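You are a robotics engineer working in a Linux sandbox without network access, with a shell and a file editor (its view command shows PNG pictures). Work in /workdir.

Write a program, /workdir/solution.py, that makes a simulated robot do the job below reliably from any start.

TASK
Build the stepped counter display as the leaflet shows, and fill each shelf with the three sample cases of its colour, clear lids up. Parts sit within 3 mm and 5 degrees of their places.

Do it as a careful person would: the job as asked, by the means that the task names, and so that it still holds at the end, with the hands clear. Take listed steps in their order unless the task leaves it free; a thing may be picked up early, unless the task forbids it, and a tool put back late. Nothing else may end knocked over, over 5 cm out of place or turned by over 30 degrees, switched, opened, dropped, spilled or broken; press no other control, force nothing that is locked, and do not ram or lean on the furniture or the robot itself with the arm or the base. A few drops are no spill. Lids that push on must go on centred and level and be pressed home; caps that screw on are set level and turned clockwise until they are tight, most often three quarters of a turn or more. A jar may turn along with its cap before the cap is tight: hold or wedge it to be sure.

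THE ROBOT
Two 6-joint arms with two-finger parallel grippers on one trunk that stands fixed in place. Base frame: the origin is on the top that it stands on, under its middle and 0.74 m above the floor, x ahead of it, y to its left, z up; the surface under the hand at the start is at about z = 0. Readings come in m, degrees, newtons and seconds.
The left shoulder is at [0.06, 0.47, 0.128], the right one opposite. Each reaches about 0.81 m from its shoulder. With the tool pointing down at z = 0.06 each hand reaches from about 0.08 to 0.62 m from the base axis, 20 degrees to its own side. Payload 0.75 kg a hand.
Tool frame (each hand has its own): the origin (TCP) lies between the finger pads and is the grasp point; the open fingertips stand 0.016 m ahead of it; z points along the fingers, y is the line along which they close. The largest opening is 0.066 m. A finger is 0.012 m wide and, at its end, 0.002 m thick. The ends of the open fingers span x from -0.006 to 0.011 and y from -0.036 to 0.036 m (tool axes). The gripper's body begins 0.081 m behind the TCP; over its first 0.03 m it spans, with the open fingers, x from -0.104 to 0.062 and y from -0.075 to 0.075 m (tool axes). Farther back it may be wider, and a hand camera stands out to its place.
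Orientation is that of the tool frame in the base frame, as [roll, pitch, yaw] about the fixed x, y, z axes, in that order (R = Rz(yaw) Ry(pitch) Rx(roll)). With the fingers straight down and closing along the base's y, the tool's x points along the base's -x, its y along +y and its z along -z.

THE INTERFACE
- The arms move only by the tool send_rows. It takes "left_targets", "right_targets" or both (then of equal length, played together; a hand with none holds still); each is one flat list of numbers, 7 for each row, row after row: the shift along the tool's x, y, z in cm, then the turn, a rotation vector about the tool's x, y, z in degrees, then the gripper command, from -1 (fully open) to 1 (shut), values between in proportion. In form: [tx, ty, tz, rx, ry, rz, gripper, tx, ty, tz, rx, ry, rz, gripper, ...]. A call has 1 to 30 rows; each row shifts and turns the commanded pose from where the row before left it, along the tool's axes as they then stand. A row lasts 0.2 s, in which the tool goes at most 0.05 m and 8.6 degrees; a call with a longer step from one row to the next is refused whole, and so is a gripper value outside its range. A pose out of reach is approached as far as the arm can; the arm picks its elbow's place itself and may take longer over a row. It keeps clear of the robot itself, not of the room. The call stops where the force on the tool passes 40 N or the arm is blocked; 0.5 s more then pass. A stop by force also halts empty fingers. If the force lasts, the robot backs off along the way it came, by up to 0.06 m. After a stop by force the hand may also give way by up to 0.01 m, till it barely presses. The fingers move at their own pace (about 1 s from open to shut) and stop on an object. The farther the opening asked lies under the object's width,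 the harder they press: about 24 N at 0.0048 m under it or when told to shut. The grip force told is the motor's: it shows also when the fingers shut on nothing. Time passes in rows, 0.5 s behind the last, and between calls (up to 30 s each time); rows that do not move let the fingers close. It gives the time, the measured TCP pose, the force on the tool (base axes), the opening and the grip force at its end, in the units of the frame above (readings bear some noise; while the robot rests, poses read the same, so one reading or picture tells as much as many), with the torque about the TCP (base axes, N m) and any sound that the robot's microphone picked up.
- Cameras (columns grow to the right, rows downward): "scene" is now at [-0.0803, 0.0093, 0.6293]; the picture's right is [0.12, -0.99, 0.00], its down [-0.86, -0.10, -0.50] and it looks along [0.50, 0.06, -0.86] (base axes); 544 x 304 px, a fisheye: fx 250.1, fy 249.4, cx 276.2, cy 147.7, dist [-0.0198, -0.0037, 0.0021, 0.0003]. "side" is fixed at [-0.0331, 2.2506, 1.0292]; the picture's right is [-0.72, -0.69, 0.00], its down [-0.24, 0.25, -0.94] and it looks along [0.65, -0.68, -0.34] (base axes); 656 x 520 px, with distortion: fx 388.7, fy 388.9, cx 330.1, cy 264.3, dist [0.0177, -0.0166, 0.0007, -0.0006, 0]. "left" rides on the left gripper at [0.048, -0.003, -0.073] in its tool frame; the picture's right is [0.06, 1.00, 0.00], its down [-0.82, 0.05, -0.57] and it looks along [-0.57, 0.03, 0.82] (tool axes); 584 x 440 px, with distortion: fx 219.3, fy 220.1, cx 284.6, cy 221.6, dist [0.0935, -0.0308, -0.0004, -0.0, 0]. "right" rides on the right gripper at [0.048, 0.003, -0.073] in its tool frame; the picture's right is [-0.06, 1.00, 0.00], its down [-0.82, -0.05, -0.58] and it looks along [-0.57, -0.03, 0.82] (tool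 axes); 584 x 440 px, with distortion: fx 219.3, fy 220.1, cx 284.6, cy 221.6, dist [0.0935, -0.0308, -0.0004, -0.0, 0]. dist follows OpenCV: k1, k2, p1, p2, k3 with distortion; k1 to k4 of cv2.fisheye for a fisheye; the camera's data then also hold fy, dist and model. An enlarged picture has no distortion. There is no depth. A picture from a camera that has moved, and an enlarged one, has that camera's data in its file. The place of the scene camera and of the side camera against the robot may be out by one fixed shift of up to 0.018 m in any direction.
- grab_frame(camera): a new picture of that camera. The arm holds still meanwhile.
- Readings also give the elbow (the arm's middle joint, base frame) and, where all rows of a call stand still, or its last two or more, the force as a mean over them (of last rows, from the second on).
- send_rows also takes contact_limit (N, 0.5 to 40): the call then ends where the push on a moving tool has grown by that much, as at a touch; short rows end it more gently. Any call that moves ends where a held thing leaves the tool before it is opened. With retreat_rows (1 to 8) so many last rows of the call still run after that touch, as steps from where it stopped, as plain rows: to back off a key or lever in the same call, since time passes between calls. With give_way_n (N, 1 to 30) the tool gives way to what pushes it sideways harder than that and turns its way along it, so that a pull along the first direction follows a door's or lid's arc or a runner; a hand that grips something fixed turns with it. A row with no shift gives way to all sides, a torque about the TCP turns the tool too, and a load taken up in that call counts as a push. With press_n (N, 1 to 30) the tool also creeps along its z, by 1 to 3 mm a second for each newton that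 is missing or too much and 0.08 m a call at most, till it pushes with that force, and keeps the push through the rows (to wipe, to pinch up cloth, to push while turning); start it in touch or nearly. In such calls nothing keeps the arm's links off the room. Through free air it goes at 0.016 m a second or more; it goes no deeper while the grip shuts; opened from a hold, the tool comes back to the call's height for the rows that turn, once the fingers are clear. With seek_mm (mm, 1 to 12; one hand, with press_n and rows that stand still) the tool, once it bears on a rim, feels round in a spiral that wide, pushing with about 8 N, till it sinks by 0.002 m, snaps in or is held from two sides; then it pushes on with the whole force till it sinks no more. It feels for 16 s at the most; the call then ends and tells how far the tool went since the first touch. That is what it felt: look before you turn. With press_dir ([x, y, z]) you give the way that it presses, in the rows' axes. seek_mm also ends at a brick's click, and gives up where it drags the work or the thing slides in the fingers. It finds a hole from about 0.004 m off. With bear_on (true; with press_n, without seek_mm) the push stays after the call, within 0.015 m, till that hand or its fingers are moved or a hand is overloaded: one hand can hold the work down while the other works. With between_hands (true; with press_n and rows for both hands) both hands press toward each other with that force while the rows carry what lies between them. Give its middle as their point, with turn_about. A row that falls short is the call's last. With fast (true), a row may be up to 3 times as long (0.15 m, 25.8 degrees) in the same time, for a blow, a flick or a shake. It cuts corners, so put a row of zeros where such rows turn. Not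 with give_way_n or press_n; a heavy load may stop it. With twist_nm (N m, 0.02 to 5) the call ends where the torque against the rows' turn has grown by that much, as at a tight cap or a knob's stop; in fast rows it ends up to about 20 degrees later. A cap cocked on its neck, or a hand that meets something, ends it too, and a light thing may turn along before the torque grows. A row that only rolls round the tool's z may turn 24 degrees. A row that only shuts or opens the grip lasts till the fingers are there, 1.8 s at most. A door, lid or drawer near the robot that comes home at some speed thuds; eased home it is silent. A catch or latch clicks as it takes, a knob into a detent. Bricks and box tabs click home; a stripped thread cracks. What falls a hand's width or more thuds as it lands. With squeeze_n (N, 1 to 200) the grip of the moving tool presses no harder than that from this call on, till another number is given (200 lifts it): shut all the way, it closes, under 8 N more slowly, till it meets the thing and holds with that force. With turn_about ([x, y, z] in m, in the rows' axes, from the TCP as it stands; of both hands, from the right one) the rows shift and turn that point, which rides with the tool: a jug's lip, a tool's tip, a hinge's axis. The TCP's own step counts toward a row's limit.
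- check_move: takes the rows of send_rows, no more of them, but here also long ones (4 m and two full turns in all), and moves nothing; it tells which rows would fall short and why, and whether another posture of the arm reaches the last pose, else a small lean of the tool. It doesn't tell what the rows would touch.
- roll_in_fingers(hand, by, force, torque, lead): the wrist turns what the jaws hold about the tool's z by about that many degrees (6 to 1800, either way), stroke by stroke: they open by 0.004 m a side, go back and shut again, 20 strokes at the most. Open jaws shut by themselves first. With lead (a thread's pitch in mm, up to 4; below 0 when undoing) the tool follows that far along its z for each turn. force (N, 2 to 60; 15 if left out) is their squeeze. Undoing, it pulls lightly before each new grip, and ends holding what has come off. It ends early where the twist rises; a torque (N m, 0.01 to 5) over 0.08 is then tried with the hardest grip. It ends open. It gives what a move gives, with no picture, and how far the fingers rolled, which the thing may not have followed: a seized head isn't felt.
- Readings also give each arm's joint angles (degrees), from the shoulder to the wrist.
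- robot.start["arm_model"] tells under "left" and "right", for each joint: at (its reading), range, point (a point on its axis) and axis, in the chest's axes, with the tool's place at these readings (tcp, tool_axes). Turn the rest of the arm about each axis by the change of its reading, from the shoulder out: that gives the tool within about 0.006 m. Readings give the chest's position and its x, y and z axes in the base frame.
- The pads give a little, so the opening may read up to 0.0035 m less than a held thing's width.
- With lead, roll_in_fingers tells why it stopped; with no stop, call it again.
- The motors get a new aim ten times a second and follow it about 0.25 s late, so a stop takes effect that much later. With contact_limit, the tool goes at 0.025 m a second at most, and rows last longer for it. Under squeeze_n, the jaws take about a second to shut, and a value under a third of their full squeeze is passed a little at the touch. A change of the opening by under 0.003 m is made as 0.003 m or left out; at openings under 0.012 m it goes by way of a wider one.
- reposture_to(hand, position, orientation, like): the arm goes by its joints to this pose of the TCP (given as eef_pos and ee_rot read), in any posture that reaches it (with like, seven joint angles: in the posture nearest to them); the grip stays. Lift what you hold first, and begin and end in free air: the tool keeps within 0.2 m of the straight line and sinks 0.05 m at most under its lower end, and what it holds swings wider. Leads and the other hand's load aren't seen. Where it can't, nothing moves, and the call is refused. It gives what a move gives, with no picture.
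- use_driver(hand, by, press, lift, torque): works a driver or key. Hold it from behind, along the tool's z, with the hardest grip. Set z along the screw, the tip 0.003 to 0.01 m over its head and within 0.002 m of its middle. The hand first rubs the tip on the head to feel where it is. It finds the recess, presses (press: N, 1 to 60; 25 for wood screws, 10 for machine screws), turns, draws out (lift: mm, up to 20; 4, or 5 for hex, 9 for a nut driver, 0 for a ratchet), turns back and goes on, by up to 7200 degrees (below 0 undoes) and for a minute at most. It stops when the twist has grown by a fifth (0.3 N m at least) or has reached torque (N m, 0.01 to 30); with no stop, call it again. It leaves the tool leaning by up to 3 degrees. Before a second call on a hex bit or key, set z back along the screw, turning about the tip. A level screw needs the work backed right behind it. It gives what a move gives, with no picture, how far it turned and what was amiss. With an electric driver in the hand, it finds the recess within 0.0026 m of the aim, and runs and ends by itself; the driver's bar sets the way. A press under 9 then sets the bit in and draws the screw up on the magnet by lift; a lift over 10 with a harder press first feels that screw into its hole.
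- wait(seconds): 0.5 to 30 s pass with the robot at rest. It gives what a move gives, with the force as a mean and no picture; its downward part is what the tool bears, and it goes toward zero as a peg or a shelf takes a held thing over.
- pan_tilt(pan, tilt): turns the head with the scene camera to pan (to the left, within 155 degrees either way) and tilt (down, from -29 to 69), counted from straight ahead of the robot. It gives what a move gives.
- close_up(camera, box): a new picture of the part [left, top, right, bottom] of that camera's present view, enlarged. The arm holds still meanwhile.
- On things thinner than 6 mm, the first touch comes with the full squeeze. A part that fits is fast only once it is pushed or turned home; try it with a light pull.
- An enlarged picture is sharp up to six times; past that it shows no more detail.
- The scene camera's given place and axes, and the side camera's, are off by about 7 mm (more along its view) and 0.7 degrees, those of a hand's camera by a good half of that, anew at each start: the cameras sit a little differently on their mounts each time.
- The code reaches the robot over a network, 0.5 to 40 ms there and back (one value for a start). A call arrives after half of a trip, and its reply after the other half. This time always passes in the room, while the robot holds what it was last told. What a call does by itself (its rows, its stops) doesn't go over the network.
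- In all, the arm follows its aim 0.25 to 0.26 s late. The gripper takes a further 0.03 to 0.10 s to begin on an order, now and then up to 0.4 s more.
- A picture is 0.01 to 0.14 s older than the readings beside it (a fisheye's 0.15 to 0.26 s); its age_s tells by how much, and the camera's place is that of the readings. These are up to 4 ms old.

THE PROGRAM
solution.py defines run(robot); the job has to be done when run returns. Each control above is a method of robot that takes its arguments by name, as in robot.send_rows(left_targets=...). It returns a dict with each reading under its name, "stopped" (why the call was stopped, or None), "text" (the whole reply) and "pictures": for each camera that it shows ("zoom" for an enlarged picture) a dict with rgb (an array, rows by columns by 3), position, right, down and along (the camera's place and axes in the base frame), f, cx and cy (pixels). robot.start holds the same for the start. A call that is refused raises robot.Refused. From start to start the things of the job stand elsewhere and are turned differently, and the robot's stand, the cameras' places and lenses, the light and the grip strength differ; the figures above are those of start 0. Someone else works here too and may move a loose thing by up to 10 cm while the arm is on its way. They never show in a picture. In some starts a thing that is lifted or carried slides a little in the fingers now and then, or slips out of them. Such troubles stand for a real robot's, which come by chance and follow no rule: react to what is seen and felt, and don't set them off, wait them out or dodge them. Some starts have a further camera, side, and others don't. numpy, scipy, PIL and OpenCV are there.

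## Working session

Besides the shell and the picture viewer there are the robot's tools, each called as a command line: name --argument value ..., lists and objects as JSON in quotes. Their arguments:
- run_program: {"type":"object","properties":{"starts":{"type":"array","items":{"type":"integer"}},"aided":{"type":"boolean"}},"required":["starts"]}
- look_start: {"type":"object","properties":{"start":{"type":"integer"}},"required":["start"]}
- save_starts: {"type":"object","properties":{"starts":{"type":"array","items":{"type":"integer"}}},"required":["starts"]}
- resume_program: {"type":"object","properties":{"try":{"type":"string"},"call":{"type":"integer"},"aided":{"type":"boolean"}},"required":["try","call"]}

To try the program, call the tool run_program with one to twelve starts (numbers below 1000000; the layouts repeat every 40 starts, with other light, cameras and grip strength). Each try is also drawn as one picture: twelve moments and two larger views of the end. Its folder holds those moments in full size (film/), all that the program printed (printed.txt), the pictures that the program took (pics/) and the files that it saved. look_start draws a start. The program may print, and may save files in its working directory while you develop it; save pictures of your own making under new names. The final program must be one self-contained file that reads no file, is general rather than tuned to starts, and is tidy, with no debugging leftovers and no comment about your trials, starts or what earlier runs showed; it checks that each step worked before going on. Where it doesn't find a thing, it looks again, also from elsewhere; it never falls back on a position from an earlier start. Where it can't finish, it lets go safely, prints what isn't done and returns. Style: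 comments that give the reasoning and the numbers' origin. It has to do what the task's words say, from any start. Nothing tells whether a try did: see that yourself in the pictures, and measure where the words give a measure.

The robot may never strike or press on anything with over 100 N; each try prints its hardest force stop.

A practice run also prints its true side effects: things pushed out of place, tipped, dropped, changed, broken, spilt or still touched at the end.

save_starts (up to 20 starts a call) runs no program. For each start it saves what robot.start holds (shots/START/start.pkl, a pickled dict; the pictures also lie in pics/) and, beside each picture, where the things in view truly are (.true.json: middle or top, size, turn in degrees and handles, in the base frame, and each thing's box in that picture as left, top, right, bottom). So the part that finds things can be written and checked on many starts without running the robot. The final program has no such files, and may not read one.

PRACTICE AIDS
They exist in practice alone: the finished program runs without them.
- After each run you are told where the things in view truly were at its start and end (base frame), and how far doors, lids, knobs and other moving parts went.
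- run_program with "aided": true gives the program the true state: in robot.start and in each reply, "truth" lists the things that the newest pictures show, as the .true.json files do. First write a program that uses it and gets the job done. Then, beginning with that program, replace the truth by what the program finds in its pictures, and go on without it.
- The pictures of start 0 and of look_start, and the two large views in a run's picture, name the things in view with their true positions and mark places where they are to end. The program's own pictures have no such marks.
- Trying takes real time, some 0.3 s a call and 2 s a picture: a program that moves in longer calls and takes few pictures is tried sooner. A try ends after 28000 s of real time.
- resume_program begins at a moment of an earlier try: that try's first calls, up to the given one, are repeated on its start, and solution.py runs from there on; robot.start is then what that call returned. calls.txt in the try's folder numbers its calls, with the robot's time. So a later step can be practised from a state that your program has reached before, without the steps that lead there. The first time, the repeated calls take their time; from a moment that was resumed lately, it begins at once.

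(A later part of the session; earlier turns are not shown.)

View /workdir/dev/v/t.png

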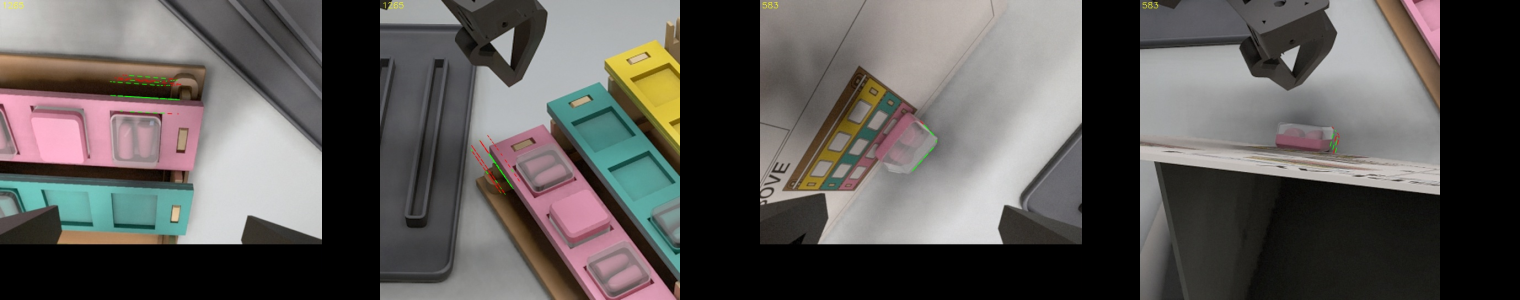

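```bash
cd /workdir/src; wc -l *.py head.txt; cat f_scene.py
```

```text
    93 a_geom.py
    73 b_chain.py
   509 c_vision.py
   179 d_shapes.py
   262 e_arm.py
   421 f_scene.py
   279 g_plan.py
   291 h_work.py
   306 i_build.py
    11 head.txt
  2424 total
from e_arm import *


# ------------------------------------------------------------------ finding the things

TABLE = np.array([[0.22, -0.56], [0.72, 0.56]])  # the part of the table's top where things are looked for
HOLDERS = {'cheek': (92, 8, 12), 'header': (8, 105, 25)}
# The parts, those first that hide others or stand free: name, colour and how many.
KINDS = [('shelf', 'yellow', 1), ('shelf', 'pink', 1), ('cheek', 'wood', 2), ('header', 'blue', 1), ('shelf', 'teal', 1),
         *(('case', colour, 3) for colour in STEPS)]
GRIPPED = {name: count for name, _, count in KINDS}
LEVEL = spread((1, 1, 0.2), (0.05, 0.05, 0.5))  # how well a thing that stands level is known after a fit
SEATED = spread((0.4, 0.3, 0.2), (0.3, 0.1, 0.2))  # and a part on the display
# The share of a thing's edges that has to show where it is believed to be; about half of what a good view gives.
CLEAR = {'plinth': 0.38, 'cheek': 0.42, 'shelf': 0.5, 'case': 0.36, 'header': 0.45, 'tray': 0.4, 'easel': 0.25}


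def on_table(point):
    return ((point[:2] > TABLE[0]) & (point[:2] < TABLE[1])).all()


class Scene:
    """What is known of the things on the table. Their frame is that of the scene camera, set level."""

    def __init__(self, robot):
        self.robot = robot
        self.left, self.right = self.arms = Arm(robot, 'left'), Arm(robot, 'right')
        self.shapes = {'plinth': plinth_shape(), 'cheek': cheek_shape(), 'shelf': shelf_shape(), 'case': case_shape(),
                       'header': header_shape(), 'easel': easel_shape(),
                       'board': block_shape((-96, 96), (-103, 103), (0, BOARD))}
        self.things, self.views, self.doubted = [], [], []
        self.head = self.lens = self.white = None
        self.fallen = None  # the part that last left the fingers or the display, where it probably lies
        self.level = False

    def named(self, name, colour=None):
        return [thing for thing in self.things if thing.name == name and colour in (None, thing.colour)]

    @property
    def plinth(self):
        return self.named('plinth')[0]

    def missing(self, part):
        return len(self.named(part.name, part.colour)) < GRIPPED[part.name]

    def strays(self):
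        return [part for part in [self.fallen] if part and self.missing(part)]

    def blockers(self):
        return self.things + self.left.figure.bodies + self.right.figure.bodies

    def aim_head(self, pan, tilt):
        self.robot.pan_tilt(pan=pan, tilt=tilt)
        self.robot.wait(seconds=0.5)
        self.lens = self.robot.grab_frame(camera='scene')['pictures']['scene']
        self.head = Body('head', local=pose(self.lens['position']))

    def scene_view(self, points, aspect=1.0, least=70):
        turn = pose(turn=camera_pose(self.lens)[:3, :3])
        box = box_around(carry(inv(self.head.T @ turn), points), self.lens, aspect, least)
        picture = self.robot.close_up(camera='scene', box=box)['pictures']['zoom']
        camera = Body('camera', local=pose(turn=camera_pose(picture)[:3, :3]), parent=self.head)
        if self.white is None:
            view = View(picture, camera)
            grid = np.stack(np.meshgrid(*np.linspace(*TABLE, 60).T, 0), -1)[:, :, 0]
            self.white = white_of(view.sample(view.rgb, view.project(grid)))
        return View(picture, camera, self.white)

    def hand_view(self, arm, points=None, least=130):
        """The hand camera's view of the points, or all of its view."""
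        box = [0, 0, *arm.lens['rgb'].shape[1::-1]]
        if points is not None:
            eye = arm.mount.T @ pose(turn=arm.lens_pose[:3, :3])
            box = box_around(carry(inv(eye), points), arm.lens, box[3] / box[2], least)
        picture = self.robot.close_up(camera=arm.name, box=box)['pictures']['zoom']
        if arm.white is None:
            arm.white = white_of(picture['rgb'].astype(float))
        camera = Body('camera', local=pose(turn=(inv(arm.reading.T) @ camera_pose(picture))[:3, :3]), parent=arm.mount)
        return View(picture, camera, arm.white)

    def find_fingers(self, arm):
        """The camera sits some mm off its given place; the outline of the open fingers shows where it is.

        They are nearly as dark as the trays. So the hand turns, and each pixel is taken where it is brightest.
        """
        fingers, views = arm.figure.fingers, []
        for turn in (0, 80, 40, -80, -40):
            arm.follow([arm.parking @ flat(0, 0, 0, turn)])
            arm.note(self.robot.wait(seconds=0.5))
            views.append(self.hand_view(arm, carry(arm.hand.T, np.array(list(product((-15, 20), (-55, 55), (-5, 25)))) * MM)))
        arm.follow([arm.parking])
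        # All below a third of the table's brightness is made equal, which hides the edges within the fingers.
        rgb, (cx, cy) = np.max([view.rgb for view in views], 0).clip(50), views[0].centre
        view = View({'rgb': rgb, 'f': views[0].f, 'cx': cx, 'cy': cy}, views[0].camera)
        fit = Fit([(view, fingers)], {arm.mount: spread(4.5, 0.45)}, [])
        starts = [[pose(arm.lens_pose[:3, 3] + arm.lens_pose[:3, 2] * ahead * MM, rot('z', turn))]
                  for ahead, turn in product(range(-16, 17, 2), (-0.7, 0, 0.7))]
        fit.search(view, fingers, 60, starts, keep=30).refine()
        self.last_fit = fit  # DBG
        log('fingers', round(fit.quality(), 2), show(arm.mount.local @ pose(-arm.lens_pose[:3, 3])))

    def wide_view(self):
        self.views.append(self.scene_view(np.array(list(product((0.12, 0.74), (-0.55, 0.55), (0,)))), 0.6))
        return self.views[-1]

    def closer(self, centre, reach):
        """A sharp view of everything within reach of the centre, from this survey's pictures if one has it."""
        cube = np.array(list(product((-1, 1), (-1, 1), (-0.2, 0.4))))
        for view in self.views:
            if view.f > 700 and view.shows(centre + cube * reach):
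                return view
        self.views.append(self.scene_view(centre + cube * max(1.1 * reach, 0.15)))
        return self.views[-1]

    def unexplained(self, view, thing):
        """The pixels of the thing's colour that no other thing accounts for, with letters and glints filled in."""
        # Wood and yellow are alike, and they also show in the print and in glints on other parts.
        others = [other for other in self.things if other.colour and not other.rides_on(thing)
                  and thing.colour in ('wood', 'yellow', other.colour)]
        size = 1 + int(view.f / 600)
        mask = cv2.morphologyEx(view.coloured(thing.colour).astype(np.uint8), cv2.MORPH_CLOSE, np.ones((4 * size - 1,) * 2))
        return mask & ~view.covered(others, grow=size)

    def blobs(self, thing):
        """Middles of the unexplained patches of the thing's colour, largest first."""
        patches = []
        for view in self.views:
            _, _, stats, middles = cv2.connectedComponentsWithStats(self.unexplained(view, thing))
            points = view.on_level(middles[1:], thing.shape.middle[2])
            areas = stats[1:, cv2.CC_STAT_AREA] * (norm(points - view.camera.T[:3, 3]) / view.f) ** 2
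            patches += [(a, p) for a, p in zip(areas, points) if a > 0.06 * thing.shape.radius ** 2 and on_table(p)]
        blobs = []
        for _, point in sorted(patches, key=lambda patch: -patch[0]):
            if all(norm(point - other) > 0.25 * thing.shape.radius + 0.005 for other in blobs):
                blobs.append(point)
        return blobs

    def colour_share(self, view, thing):
        """How much of what the view should show of a thing has its colour."""
        dots = carry(thing.T, thing.shape.painted)
        dots = dots[~hidden(dots, view.camera, [body for body in self.blockers() if body is not thing])]
        seen = view.sample(self.unexplained(view, thing), view.project(dots)[None]) if len(dots) else 0
        return np.sum(seen) / (len(dots) + 1)

    def family(self, thing):
        return [other for other in self.things if other.rides_on(thing) and other is not thing] + [thing]

    def floor_at(self, thing, point):
        """The height of what a thing stands on at this point: parts may be on a tray, the rest is on the table."""
        trays = self.named('tray')
        on_tray = not trays[1:] or any((np.abs(carry(inv(tray.T), point)) < tray.shape.corners.max(0))[:2].all()
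                                       for tray in trays)
        return TRAY_FLOOR * MM * (thing.name in GRIPPED and on_tray)

    def levelled(self, thing):
        """The thing's pose if it stands level on the table or its tray."""
        return flat(*thing.T[:2, 3], self.floor_at(thing, thing.T[:3, 3]), yaw_of(thing.T))

    def settle(self, thing):
        """Sets right what is certain about a thing's pose, so that small errors cannot add up; gives the rest's spread."""
        if thing.askew:
            return spread(2.5, 4)
        thing.local = self.levelled(thing) if thing.parent is None else thing.seat
        return LEVEL if thing.parent is None else SEATED

    def forget(self, thing):
        self.things = [other for other in self.things if not other.rides_on(thing)]

    def match(self, thing, view, starts, reach):
        """Fits a thing that is within reach of one of these poses, and tells how much of its edge shows."""
        bodies = self.family(thing)
        height, tilt = (1, 0.15) if self.level else (12, 0.6)
        thing.local = starts[len(starts) // 2]
        fit = Fit([(view, bodies)], {thing: spread((300, 300, height), (tilt, tilt, 1000))}, {*self.blockers(), thing})
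        radius = reach * view.f / norm(thing.T[:3, 3] - view.camera.T[:3, 3])
        colour = {}
        if thing.colour:
            # Where another thing is, this one may be hidden.
            others = view.covered([other for other in self.things if other.colour and other not in bodies])
            colour = dict(paint=self.unexplained(view, thing) + 0.5 * others,
                          judge=lambda: self.colour_share(view, thing) ** 2)
        fit.search(view, bodies, radius, [[start] for start in starts], **colour)
        # Now that the turn is right, a second search settles where along its long edges the thing lies.
        return fit.search(view, bodies, 30, keep=3, **colour).refine().quality()

    def turns(self, thing, view, centre):
        """The thing's poses at the centre, turned every way; from one to the next its ends move by 6 pixels."""
        step = min(6 * norm(centre - view.camera.T[:3, 3]) / (view.f * thing.shape.radius) / DEG, 15)
        period = 360 / len(thing.shape.alike) if not any(t.colour for t in self.family(thing)[:-1]) else 360
        return [flat(*centre[:2], self.floor_at(thing, centre), yaw) for yaw in np.arange(0, period, step)]

    def find(self, thing, given=None):
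        """Tries the unexplained patches of the thing's colour till it fits one. given: the only view to use."""
        shape, best = thing.shape, (0, thing.T)
        blobs = self.blobs(thing)[:5]
        # The near part of a thing may be hidden; then its middle lies nearer than that of its patch.
        for blob in blobs[:1] + [blob - (0.25 * shape.radius, 0, 0) for blob in blobs[:1]] + blobs[1:]:
            view = given or self.closer(blob, shape.radius + 0.01)
            quality = self.match(thing, view, self.turns(thing, view, blob), 0.015 + 0.35 * shape.radius)
            share = self.colour_share(view, thing)
            log(f'find {thing.name} {thing.colour} {(thing.T[:3, 3] / MM).round(1)} {yaw_of(thing.T):.0f} q{quality:.2f} c{share:.2f}')
            if share > 0.4 and quality > best[0] and on_table(thing.T[:3, 3]):
                best = quality, thing.T
            if best[0] > CLEAR[thing.name] + 0.12:
                break
        thing.local = best[1]
        return best[0] > CLEAR[thing.name]

    def find_new(self, name, colour, count=1, given=None):
        while len(self.named(name, colour)) < count:
            thing = Body(name, self.shapes[name], colour=colour)
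            if name in HOLDERS and not self.named('tray')[1:]:
                self.things.append(Body('holder', holder_shape(*HOLDERS[name]), parent=thing))
            if not self.find(thing, given):
                return self.forget(thing)
            self.things.append(thing)

    def refind(self, thing, reach):
        """Fits a thing, with all that is on it, within reach of where it was; tells whether it is there."""
        before = thing.local
        view = self.closer(thing.T[:3, 3], thing.shape.radius + reach) if thing.name != 'easel' else self.wide_view()
        turn = min(reach / thing.shape.radius / DEG, 30)
        starts = [before @ flat(0, 0, 0, yaw) for yaw in np.linspace(-turn, turn, 2 * int(turn / 3) + 3)]
        stayed = Fit([(view, self.family(thing))], {thing: 2 * LEVEL}, self.blockers()).refine().quality(), thing.local
        moved = self.match(thing, view, starts, reach), thing.local
        quality, thing.local = moved if moved[0] > stayed[0] + 0.04 else stayed
        share = self.colour_share(view, thing) if thing.colour else 1
        there = quality > CLEAR[thing.name] and share > 0.3
        log(f'refind {thing.name} {thing.colour} q{quality:.2f} c{share:.2f}', show(inv(before) @ thing.local), '' if there else 'GONE')
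        thing.local = self.levelled(thing) if there else before
        return there

    def resting(self, part):
        """The part's pose after it has sunk straight down onto what is under it."""
        ghost = Body(part.name, part.shape, part.T)
        while carry(ghost.T, part.shape.corners)[:, 2].min() > 0.002 and (room := clearance([ghost], self.things, 0.01)) > -0.001:
            ghost.local = shifted(ghost.T, -UP * max(room, 0.002))
        return ghost.T

    def room_at(self, points):
        """How far each point is from the table and the things, below 0 inside them."""
        return np.min([points[:, 2]] + [solid.distance(carry(inv(thing.T), points))
                                        for thing in self.things for solid in thing.shape.solids], 0)

    def can_lie(self, part):
        """Whether the part's pose is one of rest: not sunk into the table or another thing, and borne round its middle."""
        inner = carry(part.T, part.shape.painted)
        dots = np.concatenate([inner] + [carry(part.T, solid.dots) for solid in part.shape.solids])
        props = np.float32(dots[self.room_at(dots) < 0.007, :2])
        if np.mean(self.room_at(inner) < 0) > 0.25 or not len(props):
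            return False
        return cv2.pointPolygonTest(cv2.convexHull(props), carry(part.T, part.shape.middle)[:2].tolist(), True) > -0.012

    def patch(self, view, part):
        """The pixels of the largest stray patch of the part's colour; a cheek in front does not cut it in two."""
        pixel = norm(part.T[:3, 3] - view.camera.T[:3, 3]) / view.f
        known = [thing for thing in self.things if thing.colour == part.colour or thing.name == 'header']
        mask = view.coloured(part.colour) & ~view.covered(known, grow=int(0.003 / pixel))
        mask = cv2.morphologyEx(mask.astype(np.uint8), cv2.MORPH_OPEN, np.ones((int(0.003 / pixel) + 1,) * 2))
        labels = mask * cv2.connectedComponents(cv2.dilate(mask, np.ones((int(0.015 / pixel),) * 2)))[1]
        areas = np.bincount(labels[labels > 0], minlength=1) * pixel ** 2
        return (labels == areas.argmax()) & (areas.max() > 0.1 * part.shape.radius ** 2)

    def sight_fallen(self, part, view):
        """Likely poses, the best first, of a fallen part where its colour shows; none if it does not."""
        patch = self.patch(view, part)
        if not patch.any():
            return []
        middle, sides, angle = cv2.minAreaRect(cv2.findNonZero(patch.astype(np.uint8)))
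        if part.name != 'shelf':
            ray = np.array([view.on_level(middle, z) for z in np.arange(0.12, -0.004, -0.002)])
            part.local = flat(*ray[np.argmax(self.room_at(ray) < 0.004)], yaw_of(part.T))
            return [self.resting(part)]
        # A shelf's length lies in the plane through the eye and the patch's length; it may slope by up to 50 degrees.
        angle = (angle + 90 * (sides[1] > sides[0])) * DEG
        ahead = unit(view.rays(middle))
        across = unit(np.cross(np.cross(ahead, view.rays(middle + np.array([np.cos(angle), np.sin(angle)]))), ahead))
        lengths = [across * np.cos(a) + ahead * np.sin(a) for a in np.arange(-75, 76, 3) * DEG]
        frames = [np.c_[unit(np.cross(y, UP)), y, unit(UP - y * y[2])] for y in lengths if abs(y[2]) < np.sin(50 * DEG)]
        guesses = []
        for z, roll in product((0.015, 0.06), range(0, 360, 20)):
            fit = Fit([(view, [part])], {part: spread(20, 8)}, self.blockers() + [part])
            starts = [[part.shape.centred(view.on_level(middle, z), frame @ rot('y', roll))] for frame in frames]
            fit.search(view, [part], 0.04 * view.f / norm(part.T[:3, 3] - view.camera.T[:3, 3]), starts, patch, keep=3)
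            guesses.append((fit.refine().merit() * fit.quality(), part.T))
        guesses = [T for _, T in sorted(guesses, key=lambda guess: -guess[0])[:12]]
        return [T for _, T in self.rank_fallen(part, guesses, [view])]

    def rank_fallen(self, part, guesses, views):
        """Refines each guess at a fallen part's pose. Gives how much of its edge shows, and the pose; the best first."""
        def refined(T):
            part.local = T
            for _ in range(2):
                fit = Fit([(view, [part]) for view in views], {part: np.r_[[0.004] * 3, part.shape.turns_by(0.0015)]},
                          self.blockers() + [part]).hunt().refine()
            possible = self.can_lie(part)
            return -fit.merit(fit.quality() * (0.5 + 0.5 * possible)), fit.quality() * possible, part.local

        results = sorted(map(refined, guesses), key=lambda result: result[0])
        # Its outline is the same when it is turned over.
        results += [refined(T @ part.shape.centred(part.shape.middle, rot('y', 180))) for _, _, T in results[:2]]
        results.sort(key=lambda result: result[0])
        log('  guesses', [(-round(float(m)), round(float(q), 2), round(np.arccos(T[2, 2]) / DEG)) for m, q, T in results])
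        part.local = results[0][2]  # DBG
        self.last_fit = Fit([(view, [part]) for view in views], {part: spread(0.01, 0.01)}, self.blockers() + [part]).refine()  # DBG
        return [result[1:] for result in results]

    def match_fallen(self, part, rest, guesses, views):
        """Fits a part that may have bounced and tumbled from its pose at rest, and tells how much of its edge shows."""
        random, guesses, middle = np.random.default_rng(0), [rest, *guesses], carry(rest, part.shape.middle)
        # How wild the tries are, and by how much they are tipped over: a case may lie on any side.
        tries = [(0.3, 0), (1, 0), (1.5, 0)] + [(0.5, 0), (0.3, 90), (1, 90), (0.3, 180), (1, 180)] * (part.name == 'case')
        for view, (wild, tipped) in product(views, tries):
            steps = random.normal(size=(100, 6)) * np.r_[0.015, 0.015, 0.008, part.shape.turns_by(0.005) * (1, 1, 2)] * wild
            turns = [rot('z', yaw) @ rot('y', tipped) if part.name == 'case' else rest[:3, :3] for yaw in np.arange(100) * 3.6]
            starts = [[part.shape.centred(middle + step[:3], turn @ from_step(step)[:3, :3])] for step, turn in zip(steps, turns)]
            fit = Fit([(view, [part]) for view in views], {part: spread(15, 6)}, self.blockers() + [part])
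            fit.search(view, [part], 0.03 * view.f / norm(middle - view.camera.T[:3, 3]), starts,
                       ~view.covered(self.named(part.name)))
            guesses.append(part.T)
        quality, part.local = self.rank_fallen(part, guesses, views)[0]
        return quality

    def check_display(self):
        """Doubts those of the display's uppermost parts that the scene camera does not see on their seats."""
        parts = self.family(self.plinth)[:-1]
        if parts and not self.strays():  # a part that is not yet found may hide them
            view = self.scene_view(np.concatenate([carry(part.T, part.shape.corners) for part in parts]))
            for part in parts:
                self.settle(part)
            fit = Fit([(view, parts + [self.plinth])], {self.plinth: LEVEL, **{part: SEATED for part in parts}},
                      self.blockers()).refine()
            log('display', [(part.name[:2], round(float(fit.quality(part)), 2)) for part in parts])
            for part in parts:
                bears = any(other.parent is part or (part.name == 'cheek' and other.name == 'shelf') for other in parts)
                if not bears and fit.quality(part) < CLEAR[part.name] and fit.tally(part)[1] > 10 and part not in self.doubted:
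                    self.doubted.append(part)
                    part.seat = None

    def verify(self):
        """Makes sure that each thing is where it was. A part that is not is forgotten, other things are followed."""
        self.views = []
        self.wide_view()
        missing = []
        for thing in [thing for thing in self.things if thing.parent is None]:
            if not self.refind(thing, 0.008):
                missing.append(thing)
        for thing in missing:
            if thing.name in GRIPPED:
                self.forget(thing)
        for thing in missing:
            if thing.name not in GRIPPED and not self.refind(thing, 0.11) and thing is self.plinth:
                before = thing.local
                if not self.find(thing):
                    thing.local = before
                    raise Lost(thing)

    def find_parts(self):
        for kind in KINDS:
            self.find_new(*kind)

    def survey(self):
        self.verify()
        self.find_parts()
        self.check_display()

    def find_easel(self):
        """The leaflet stands between the robot and the work, facing away."""
        easel = Body('easel', self.shapes['easel'])
        starts = [flat(x, y, 0, yaw) for x, y, yaw in product(np.arange(0.24, 0.39, 0.028), np.arange(-0.24, 0.25, 0.03),
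                                                              range(-18, 19, 3))]
        quality = self.match(easel, self.views[0], starts, 0.028)
        log('easel', (easel.T[:3, 3] / MM).round(1), round(yaw_of(easel.T), 1), round(quality, 2))
        if quality > 0.25:
            self.things.append(easel)

    def find_tray(self, parts, half_y):
        """A tray lies under these parts and is turned as the first of them."""
        tray = Body('tray', tray_shape(half_y))
        centre = np.mean([part.T[:3, 3] for part in parts], 0)
        view = self.closer(centre, 0.17)
        starts = [flat(*centre[:2], 0, yaw_of(parts[0].T) + turn) for turn in range(-6, 7, 2)]
        quality = self.match(tray, view, starts, 0.14)
        log('tray', (tray.T[:3, 3] / MM).round(1), round(yaw_of(tray.T), 1), round(quality, 2))
        if quality > 0.25:
            self.things.append(tray)

    def level_head(self):
        """Corrects the scene camera's height and tilt: the things' sizes are known and they stand level,
        the plinth on the table and the rest on trays."""
        things = [thing for thing in self.things if thing.parent is None]
        fit = Fit([(view, [thing for thing in things if view.shows(thing.T[:3, 3])]) for view in self.views],
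                  {self.head: spread((0, 0, 14), (0.8, 0.8, 0)),
                   **{thing: spread((30, 30, 0.2), (0.05, 0.05, 3)) for thing in things}}, self.blockers())
        fit.believed[1:] = [flat(*thing.T[:2, 3], TRAY_FLOOR * MM * (thing.name != 'plinth'), yaw_of(thing.T))
                            for thing in things]
        fit.refine(((4, 1.8), (4, 1.5), (3, 1.0)))
        self.level = True
        log('head', (to_step(inv(fit.believed[0]) @ self.head.T) / [MM, MM, MM, DEG, DEG, DEG]).round(2))

    def first_survey(self):
        # The first aim has the table's working part in the middle of the picture; the others are for looking again.
        for aim in ((0, 46), (8, 38), (-8, 54)):
            self.things, self.views = [], []
            self.aim_head(*aim)
            self.wide_view()
            for kind in [('plinth', 'wood')] + KINDS[:3]:
                self.find_new(*kind)
            if all(self.named(name) for name in ('plinth', 'cheek', 'shelf')):
                break
        else:
            raise Trouble('the plinth or its parts are nowhere to be seen')
        self.level_head()
        self.find_easel()
        self.find_tray(self.named('cheek'), 150)
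        self.find_new('header', 'blue')
        self.find_new('shelf', 'teal')
        self.find_tray(self.named('shelf') + self.named('header'), 120)
        for holder in self.named('holder'):
            holder.put(holder.T, min(self.named('tray'), key=lambda tray: gap(tray.T, holder.T)[0], default=None))
        self.find_parts()
```

```bash
cd /workdir/src; cat i_build.py
```

```text
from h_work import *


# ------------------------------------------------------------------ the job

class Builder(Worker):
    def __init__(self, robot):
        super().__init__(robot)
        self.easel_start, self.stand = None, None
        self.troubles = 0  # since a part was last fitted
        self.carrying = None  # the base and the seat for the part that a hand holds

    def places(self):
        """The places that are still empty, in the leaflet's order: kind of part, what it sits on, and where."""
        wanted = [('cheek', 'wood', self.plinth, (0, y, BOARD)) for y in (-CHEEK_Y, CHEEK_Y)]
        wanted += [('shelf', colour, self.plinth, (x, 0, BOARD + tread)) for colour, (x, tread) in STEPS.items()]
        for colour in STEPS:
            shelf = next(iter(self.named('shelf', colour)), None)
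            wanted += [('case', colour, shelf, (0, y, POCKET_FLOOR)) for y in POCKETS]
        wanted += [('header', 'blue', self.plinth, (FORK_X, 0, BOARD + FORK_FLOOR - TONGUE))]
        return [(name, colour, base, pose(np.array(at) * MM)) for name, colour, base, at in wanted
                if not any(part.parent is base and part.seat is not None and norm(part.seat[:3, 3] / MM - at) < 1
                           for part in self.named(name, colour))]

    def make_room(self):
        """Where the leaflet leaves the arms too little room, it is pushed back by 35 mm, well within 5 cm."""
        for easel in self.named('easel'):
            if self.easel_start is None:
                if min(self.best_stand(for_cheeks)[0] for for_cheeks in (True, False)) > 0.1:
                    return
                self.easel_start = easel.T
            for _ in range(3):
                left = 35 - gap(self.easel_start, easel.T)[0]
                log('easel', show(inv(self.easel_start) @ easel.T))
                if left < 7:
                    return
                arm, before, after = self.best_push(easel, min(left, 22))
                if arm is None:
                    return
                arm.asked = 0
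                self.travel(arm, self.hover_over(arm, before, 60))
                arm.steer(shifted(before, UP * 0.02), 2, 2)
                arm.steer(before, 2, 2, 3)
                arm.follow([after], step_mm=4)
                arm.steer(after, 2, 3, 3)
                log('pushed', show(inv(after) @ arm.hand.T))
                arm.follow([before, shifted(before, UP * 0.04)], step_mm=10)
                easel.local = shifted(easel.T, -easel.T[:3, 0] * min(left, 22) * MM)
                self.park()
                self.views = []
                if not self.refind(easel, 0.025):
                    raise Lost(easel)

    def stand_plinth(self, for_cheeks):
        """Slides and turns the plinth to where both arms can work on it."""
        plinth = self.plinth
        merit, goal = self.best_stand(for_cheeks)
        bare = len(self.family(plinth)) == 1
        turn = self.plinth_turn(goal, 180 if bare else 360)
        log('stand', round(merit, 2), show(goal), turn)
        for _ in range(6):
            now = flat(*plinth.T[:3, 3], yaw_of(goal) - turn)
            if abs(turn) < 12 and self.stand_merit(now, for_cheeks) > min(merit - 0.08, 0.45) or max(gap(now, goal)) < 3:
                break
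            way = self.plinth_way(goal, turn)
            if not self.best_stroke(plinth, way)[2]:
                break
            self.slide(plinth, way)
            rest = turn - wrap(yaw_of(plinth.T) - yaw_of(way[0]) - turn / 2) - turn / 2
            turn = rest + wrap(yaw_of(goal) - yaw_of(plinth.T) - rest, 180 if bare else 360)
            log('  now', show(plinth.T), turn)
        if bare:
            plinth.local = min((plinth.T @ half for half in plinth.shape.alike), key=lambda T: gap(T, goal)[1])
        self.stand = for_cheeks

    def pull_near(self, shelf):
        """Slides a far shelf sideways toward the robot, by 72 mm at most; tells whether there was room and reach for it."""
        toward = -shelf.T[:3, 0] * np.sign(shelf.T[0, 0])
        others = [thing for thing in self.parts(shelf) if thing.name != 'tray']
        way = [shelf.T]
        while len(way) < 7 and norm(self.right.chain.shoulder - way[-1][:3, 3]) > 0.53:
            ghost = Body('shelf', shelf.shape, shifted(way[-1], toward * 0.012))
            if clearance([ghost], others, 0.02) < 0.018:
                break
            way.append(ghost.T)
        if self.best_stroke(shelf, way)[2] < 2:
            return False
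        self.slide(shelf, way)
        return True

    def look_out(self, point, distances, attempt):
        """Takes a free hand to where its camera sees the point, from another side at each attempt; gives its arm."""
        for arm in sorted(self.arms, key=lambda arm: norm(arm.chain.shoulder - point)):
            lookouts = [] if arm.held else self.lookouts(arm, point, distances)
            if lookouts:
                self.travel(arm, lookouts[5 * attempt % len(lookouts)])
                return arm

    def second_look(self, part, base, seat):
        """Inspects a doubted part once more; tells whether it sits on its seat after all."""
        arm = self.look_out(part.T[:3, 3], (0.07, 0.1, 0.15), self.troubles)
        return arm and self.inspect(arm, part, base, seat, True)

    def locate(self, last):
        """Looks closely for a missing part, as it may lie tilted or on the display: where its colour shows, and where it was."""
        def around(T, by):
            return np.concatenate([carry(T, last.shape.corners) + shift for shift in product((-by, by), (-by, by), (0,))])

        last.local = self.resting(last)
        part = Body(last.name, last.shape, last.T, colour=last.colour)
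        guesses = self.missing(part) and self.sight_fallen(part, self.scene_view(around(last.T, 0.09))) or [last.T]
        log('sighted', show(inv(last.T) @ guesses[0]), show(guesses[0]))
        if part.name == 'shelf':  # its patch cannot be mistaken, and the hands have to keep off it
            last.local = guesses[0]
        for attempt, rest in enumerate((guesses[0], last.T, guesses[0]), self.troubles - 1):
            arm = self.missing(part) and self.look_out(carry(rest, part.shape.middle), (0.11, 0.15, 0.19), attempt)
            if not arm:
                break
            under = min([self.plinth, self.tray_at(rest[:3, 3])], key=lambda thing: gap(thing.T, rest)[0] * MM - thing.shape.radius)
            with suppress(Lost):
                self.look(arm, under, True)
                views = [self.hand_view(arm, around(rest, 0.04)), self.scene_view(around(rest, 0.04))]
                quality = self.match_fallen(part, rest, guesses[:8], views)
                log('fallen', part.name, round(quality, 2), show(inv(rest) @ part.T), show(part.T))
                if quality > CLEAR[part.name] + 0.05:
                    part.put(part.T, under if max(gap(part.T, self.levelled(part))) > 2 else None)
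                    self.things.append(part)
        self.park()

    def rescue(self, part):
        """Lays a part down anew if that can be done; the job then goes on with a fresh look at it."""
        plan = part.name in RESCUES and self.best_rescue(part)
        if plan:
            arm, hold, width, opening, place, angle = plan
            log('RESCUE', arm.name, show(hold), width, show(place), angle)
            self.carrying = None
            self.fetch(arm, part, hold, opening, width)
            self.lay_down(arm, hold, opening, place, angle)
            self.lose(part)
            raise Trouble(f'the {part.colour} {part.name} had to be laid down anew')

    def pick(self, name, colour, seat):
        """Of the loose parts of this kind and the two arms, the pair that does best: arm, part and way."""
        parts = [part for part in self.named(name, colour) if part.seat is None]
        if not parts:
            self.search(name, colour)
            parts = [part for part in self.named(name, colour) if part.seat is None]
        # What lies askew on the display is in the way of the others.
        parts = [part for part in parts if part.askew] or parts
        options = []
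        for part in parts:
            for arm in sorted(self.arms, key=lambda arm: norm(arm.chain.shoulder - part.T[:3, 3])):
                options.append((arm, part, self.choose(arm, part, seat)))
                if options[-1][2][0] > 0.15:
                    break
        return max(options, key=lambda option: option[2][0])

    def fill(self, name, colour, base, seat):
        """Does one step toward filling this place."""
        arm = next((arm for arm in self.arms if arm.held), None)
        if arm is None:
            arm, part, (merit, hold, opening, T) = self.pick(name, colour, base.T @ seat)
            log('FILL', name, colour, show(seat)[:3], arm.name, round(merit, 2), show(part.T), hold is not None and show(hold))
            # The far shelf is at the end of the arm's reach, where it steers poorly.
            if name == 'shelf' and not part.askew and (not merit or arm.chain.joints(part.T @ hold)[2] < 38):
                if self.pull_near(part):
                    return
            if part.askew and gap(part.T, base.T @ seat)[0] < 25 and self.second_look(part, base, seat):
                return
            if merit < 0.1 * part.askew + 1e-6:
                self.rescue(part)
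            if not merit:
                self.stand = None
                raise Trouble(f'no hand can bring the {colour} {name} to its place')
            self.carrying = base, inv(base.T) @ T
            self.fetch(arm, part, hold, opening, GRIPS[name][0])
        part, (base, seat) = arm.held, self.carrying
        self.insert(arm, base, seat)
        self.let_go(arm, base.T @ seat, base)
        self.inspect(arm, part, base, seat)

    def search(self, name, colour):
        """Looks for a missing part with the scene camera, then with the hands' cameras from above."""
        count = len(self.named(name, colour)) + 1
        if not self.troubles:  # after a trouble it has just looked
            self.park()
            self.survey()
        for x, y in product((0.4, 0.55, 0.27), (0, 0.3, -0.3)):
            arm = len(self.named(name, colour)) < count and self.look_out((x, y, 0), (0.15, 0.19), self.troubles)
            if arm:
                arm.note(self.robot.wait(seconds=0.5))
                self.views = [self.hand_view(arm)]
                self.find_new(name, colour, count, self.views[0])
        if len(self.named(name, colour)) < count:
            raise Trouble(f'the {colour} {name} is nowhere to be seen')

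    def step(self):
        """Does the next piece of the job; tells whether there was one."""
        for arm in self.arms:
            if not arm.bias.looks:
                self.sight_in(arm, self.troubles)
        if not self.places():
            self.park()
            self.survey()
        if not self.places():
            return False
        name, colour, base, seat = self.places()[0]
        # The plinth is not slid while a part is in a hand or may lie loose on it.
        busy = any(arm.held for arm in self.arms) or self.strays() or self.stand is not None and any(t.askew for t in self.things)
        if name in ('cheek', 'shelf') and self.stand != (name == 'cheek') and not busy:
            self.park()
            self.survey()
            self.make_room()
            self.stand_plinth(name == 'cheek')
        else:
            self.fill(name, colour, base, seat)
        return True

    def lose(self, part):
        self.forget(part)
        if part.parent:
            self.fallen = part
        part.put(part.T)

    def clear_hands(self, put_back):
        """Takes both hands away from the work. A part that is still held stays so, or is put back."""
        for arm in self.arms:
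            arm.note(self.robot.wait(seconds=0.5))
            if arm.held and not arm.feels(arm.width):
                self.lose(arm.held)
                arm.held = None
            if not arm.held and arm.asked < arm.opening - 2:
                arm.grip(min(arm.opening + 10, OPEN))
            if arm.at_work:
                arm.rise(40)
            if arm.held and put_back:
                self.put_back(arm)
        self.park()
        for arm in self.arms:
            if not arm.held:
                arm.grip(OPEN)

    def recover(self, trouble):
        """Gets the hands clear and finds out how things lie now."""
        lost = trouble.thing if isinstance(trouble, Lost) else None
        gone = lost and lost.name in GRIPPED and lost.seat is None and not any(arm.held is lost for arm in self.arms)
        if gone:
            self.lose(lost)
        self.clear_hands(isinstance(trouble, BadHold) or self.troubles > 3 or not self.carrying)
        self.verify()
        # The search from afar takes all parts to stand level on the table or a tray. So it comes second for one
        # that has fallen, and is not believed where it finds a part just where the hand saw none.
        if self.fallen:
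            self.locate(self.fallen)
        self.find_parts()
        if gone and lost is not self.fallen:
            for twin in self.named(lost.name, lost.colour):
                if twin.parent is None and gap(twin.T, lost.T)[0] < 8:
                    self.forget(twin)
            self.locate(lost)
        self.check_display()

    def build(self):
        self.wake()
        self.first_survey()
        trouble, fewest = None, len(self.places())
        while self.troubles < 10:
            self.checkpoint()  # DBG
            try:
                if trouble:
                    self.recover(trouble)
                    trouble = None
                if not self.step():
                    return
            except (Trouble, ValueError) as new:  # ValueError: a fit that has broken down
                log('TROUBLE', new)
                print('Trying again:', new)
                trouble, self.troubles = new, self.troubles + 1
            if len(self.places()) < fewest:
                self.troubles, self.tried, fewest = 0, [], len(self.places())
        raise trouble

    def checkpoint(self):
        pass

    def finish(self):
        """Sets down what a hand still holds and gets both clear; tells what is not done."""
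        for _ in range(3):
            try:
                self.clear_hands(True)
                break
            except Exception as trouble:
                print('While letting go:', trouble)
        if not self.named('plinth'):
            return ['everything']
        return [f'{colour} {name}' for name, colour, _, _ in self.places()]


def run(robot):
    builder = Builder(robot)
    try:
        builder.build()
    except Exception as trouble:  # whatever it is, the hands still have to let go
        print('Giving up:', trouble)
    undone = builder.finish()
    print('Not in place: ' + ', '.join(undone) if undone else 'The display is built and filled.')
```

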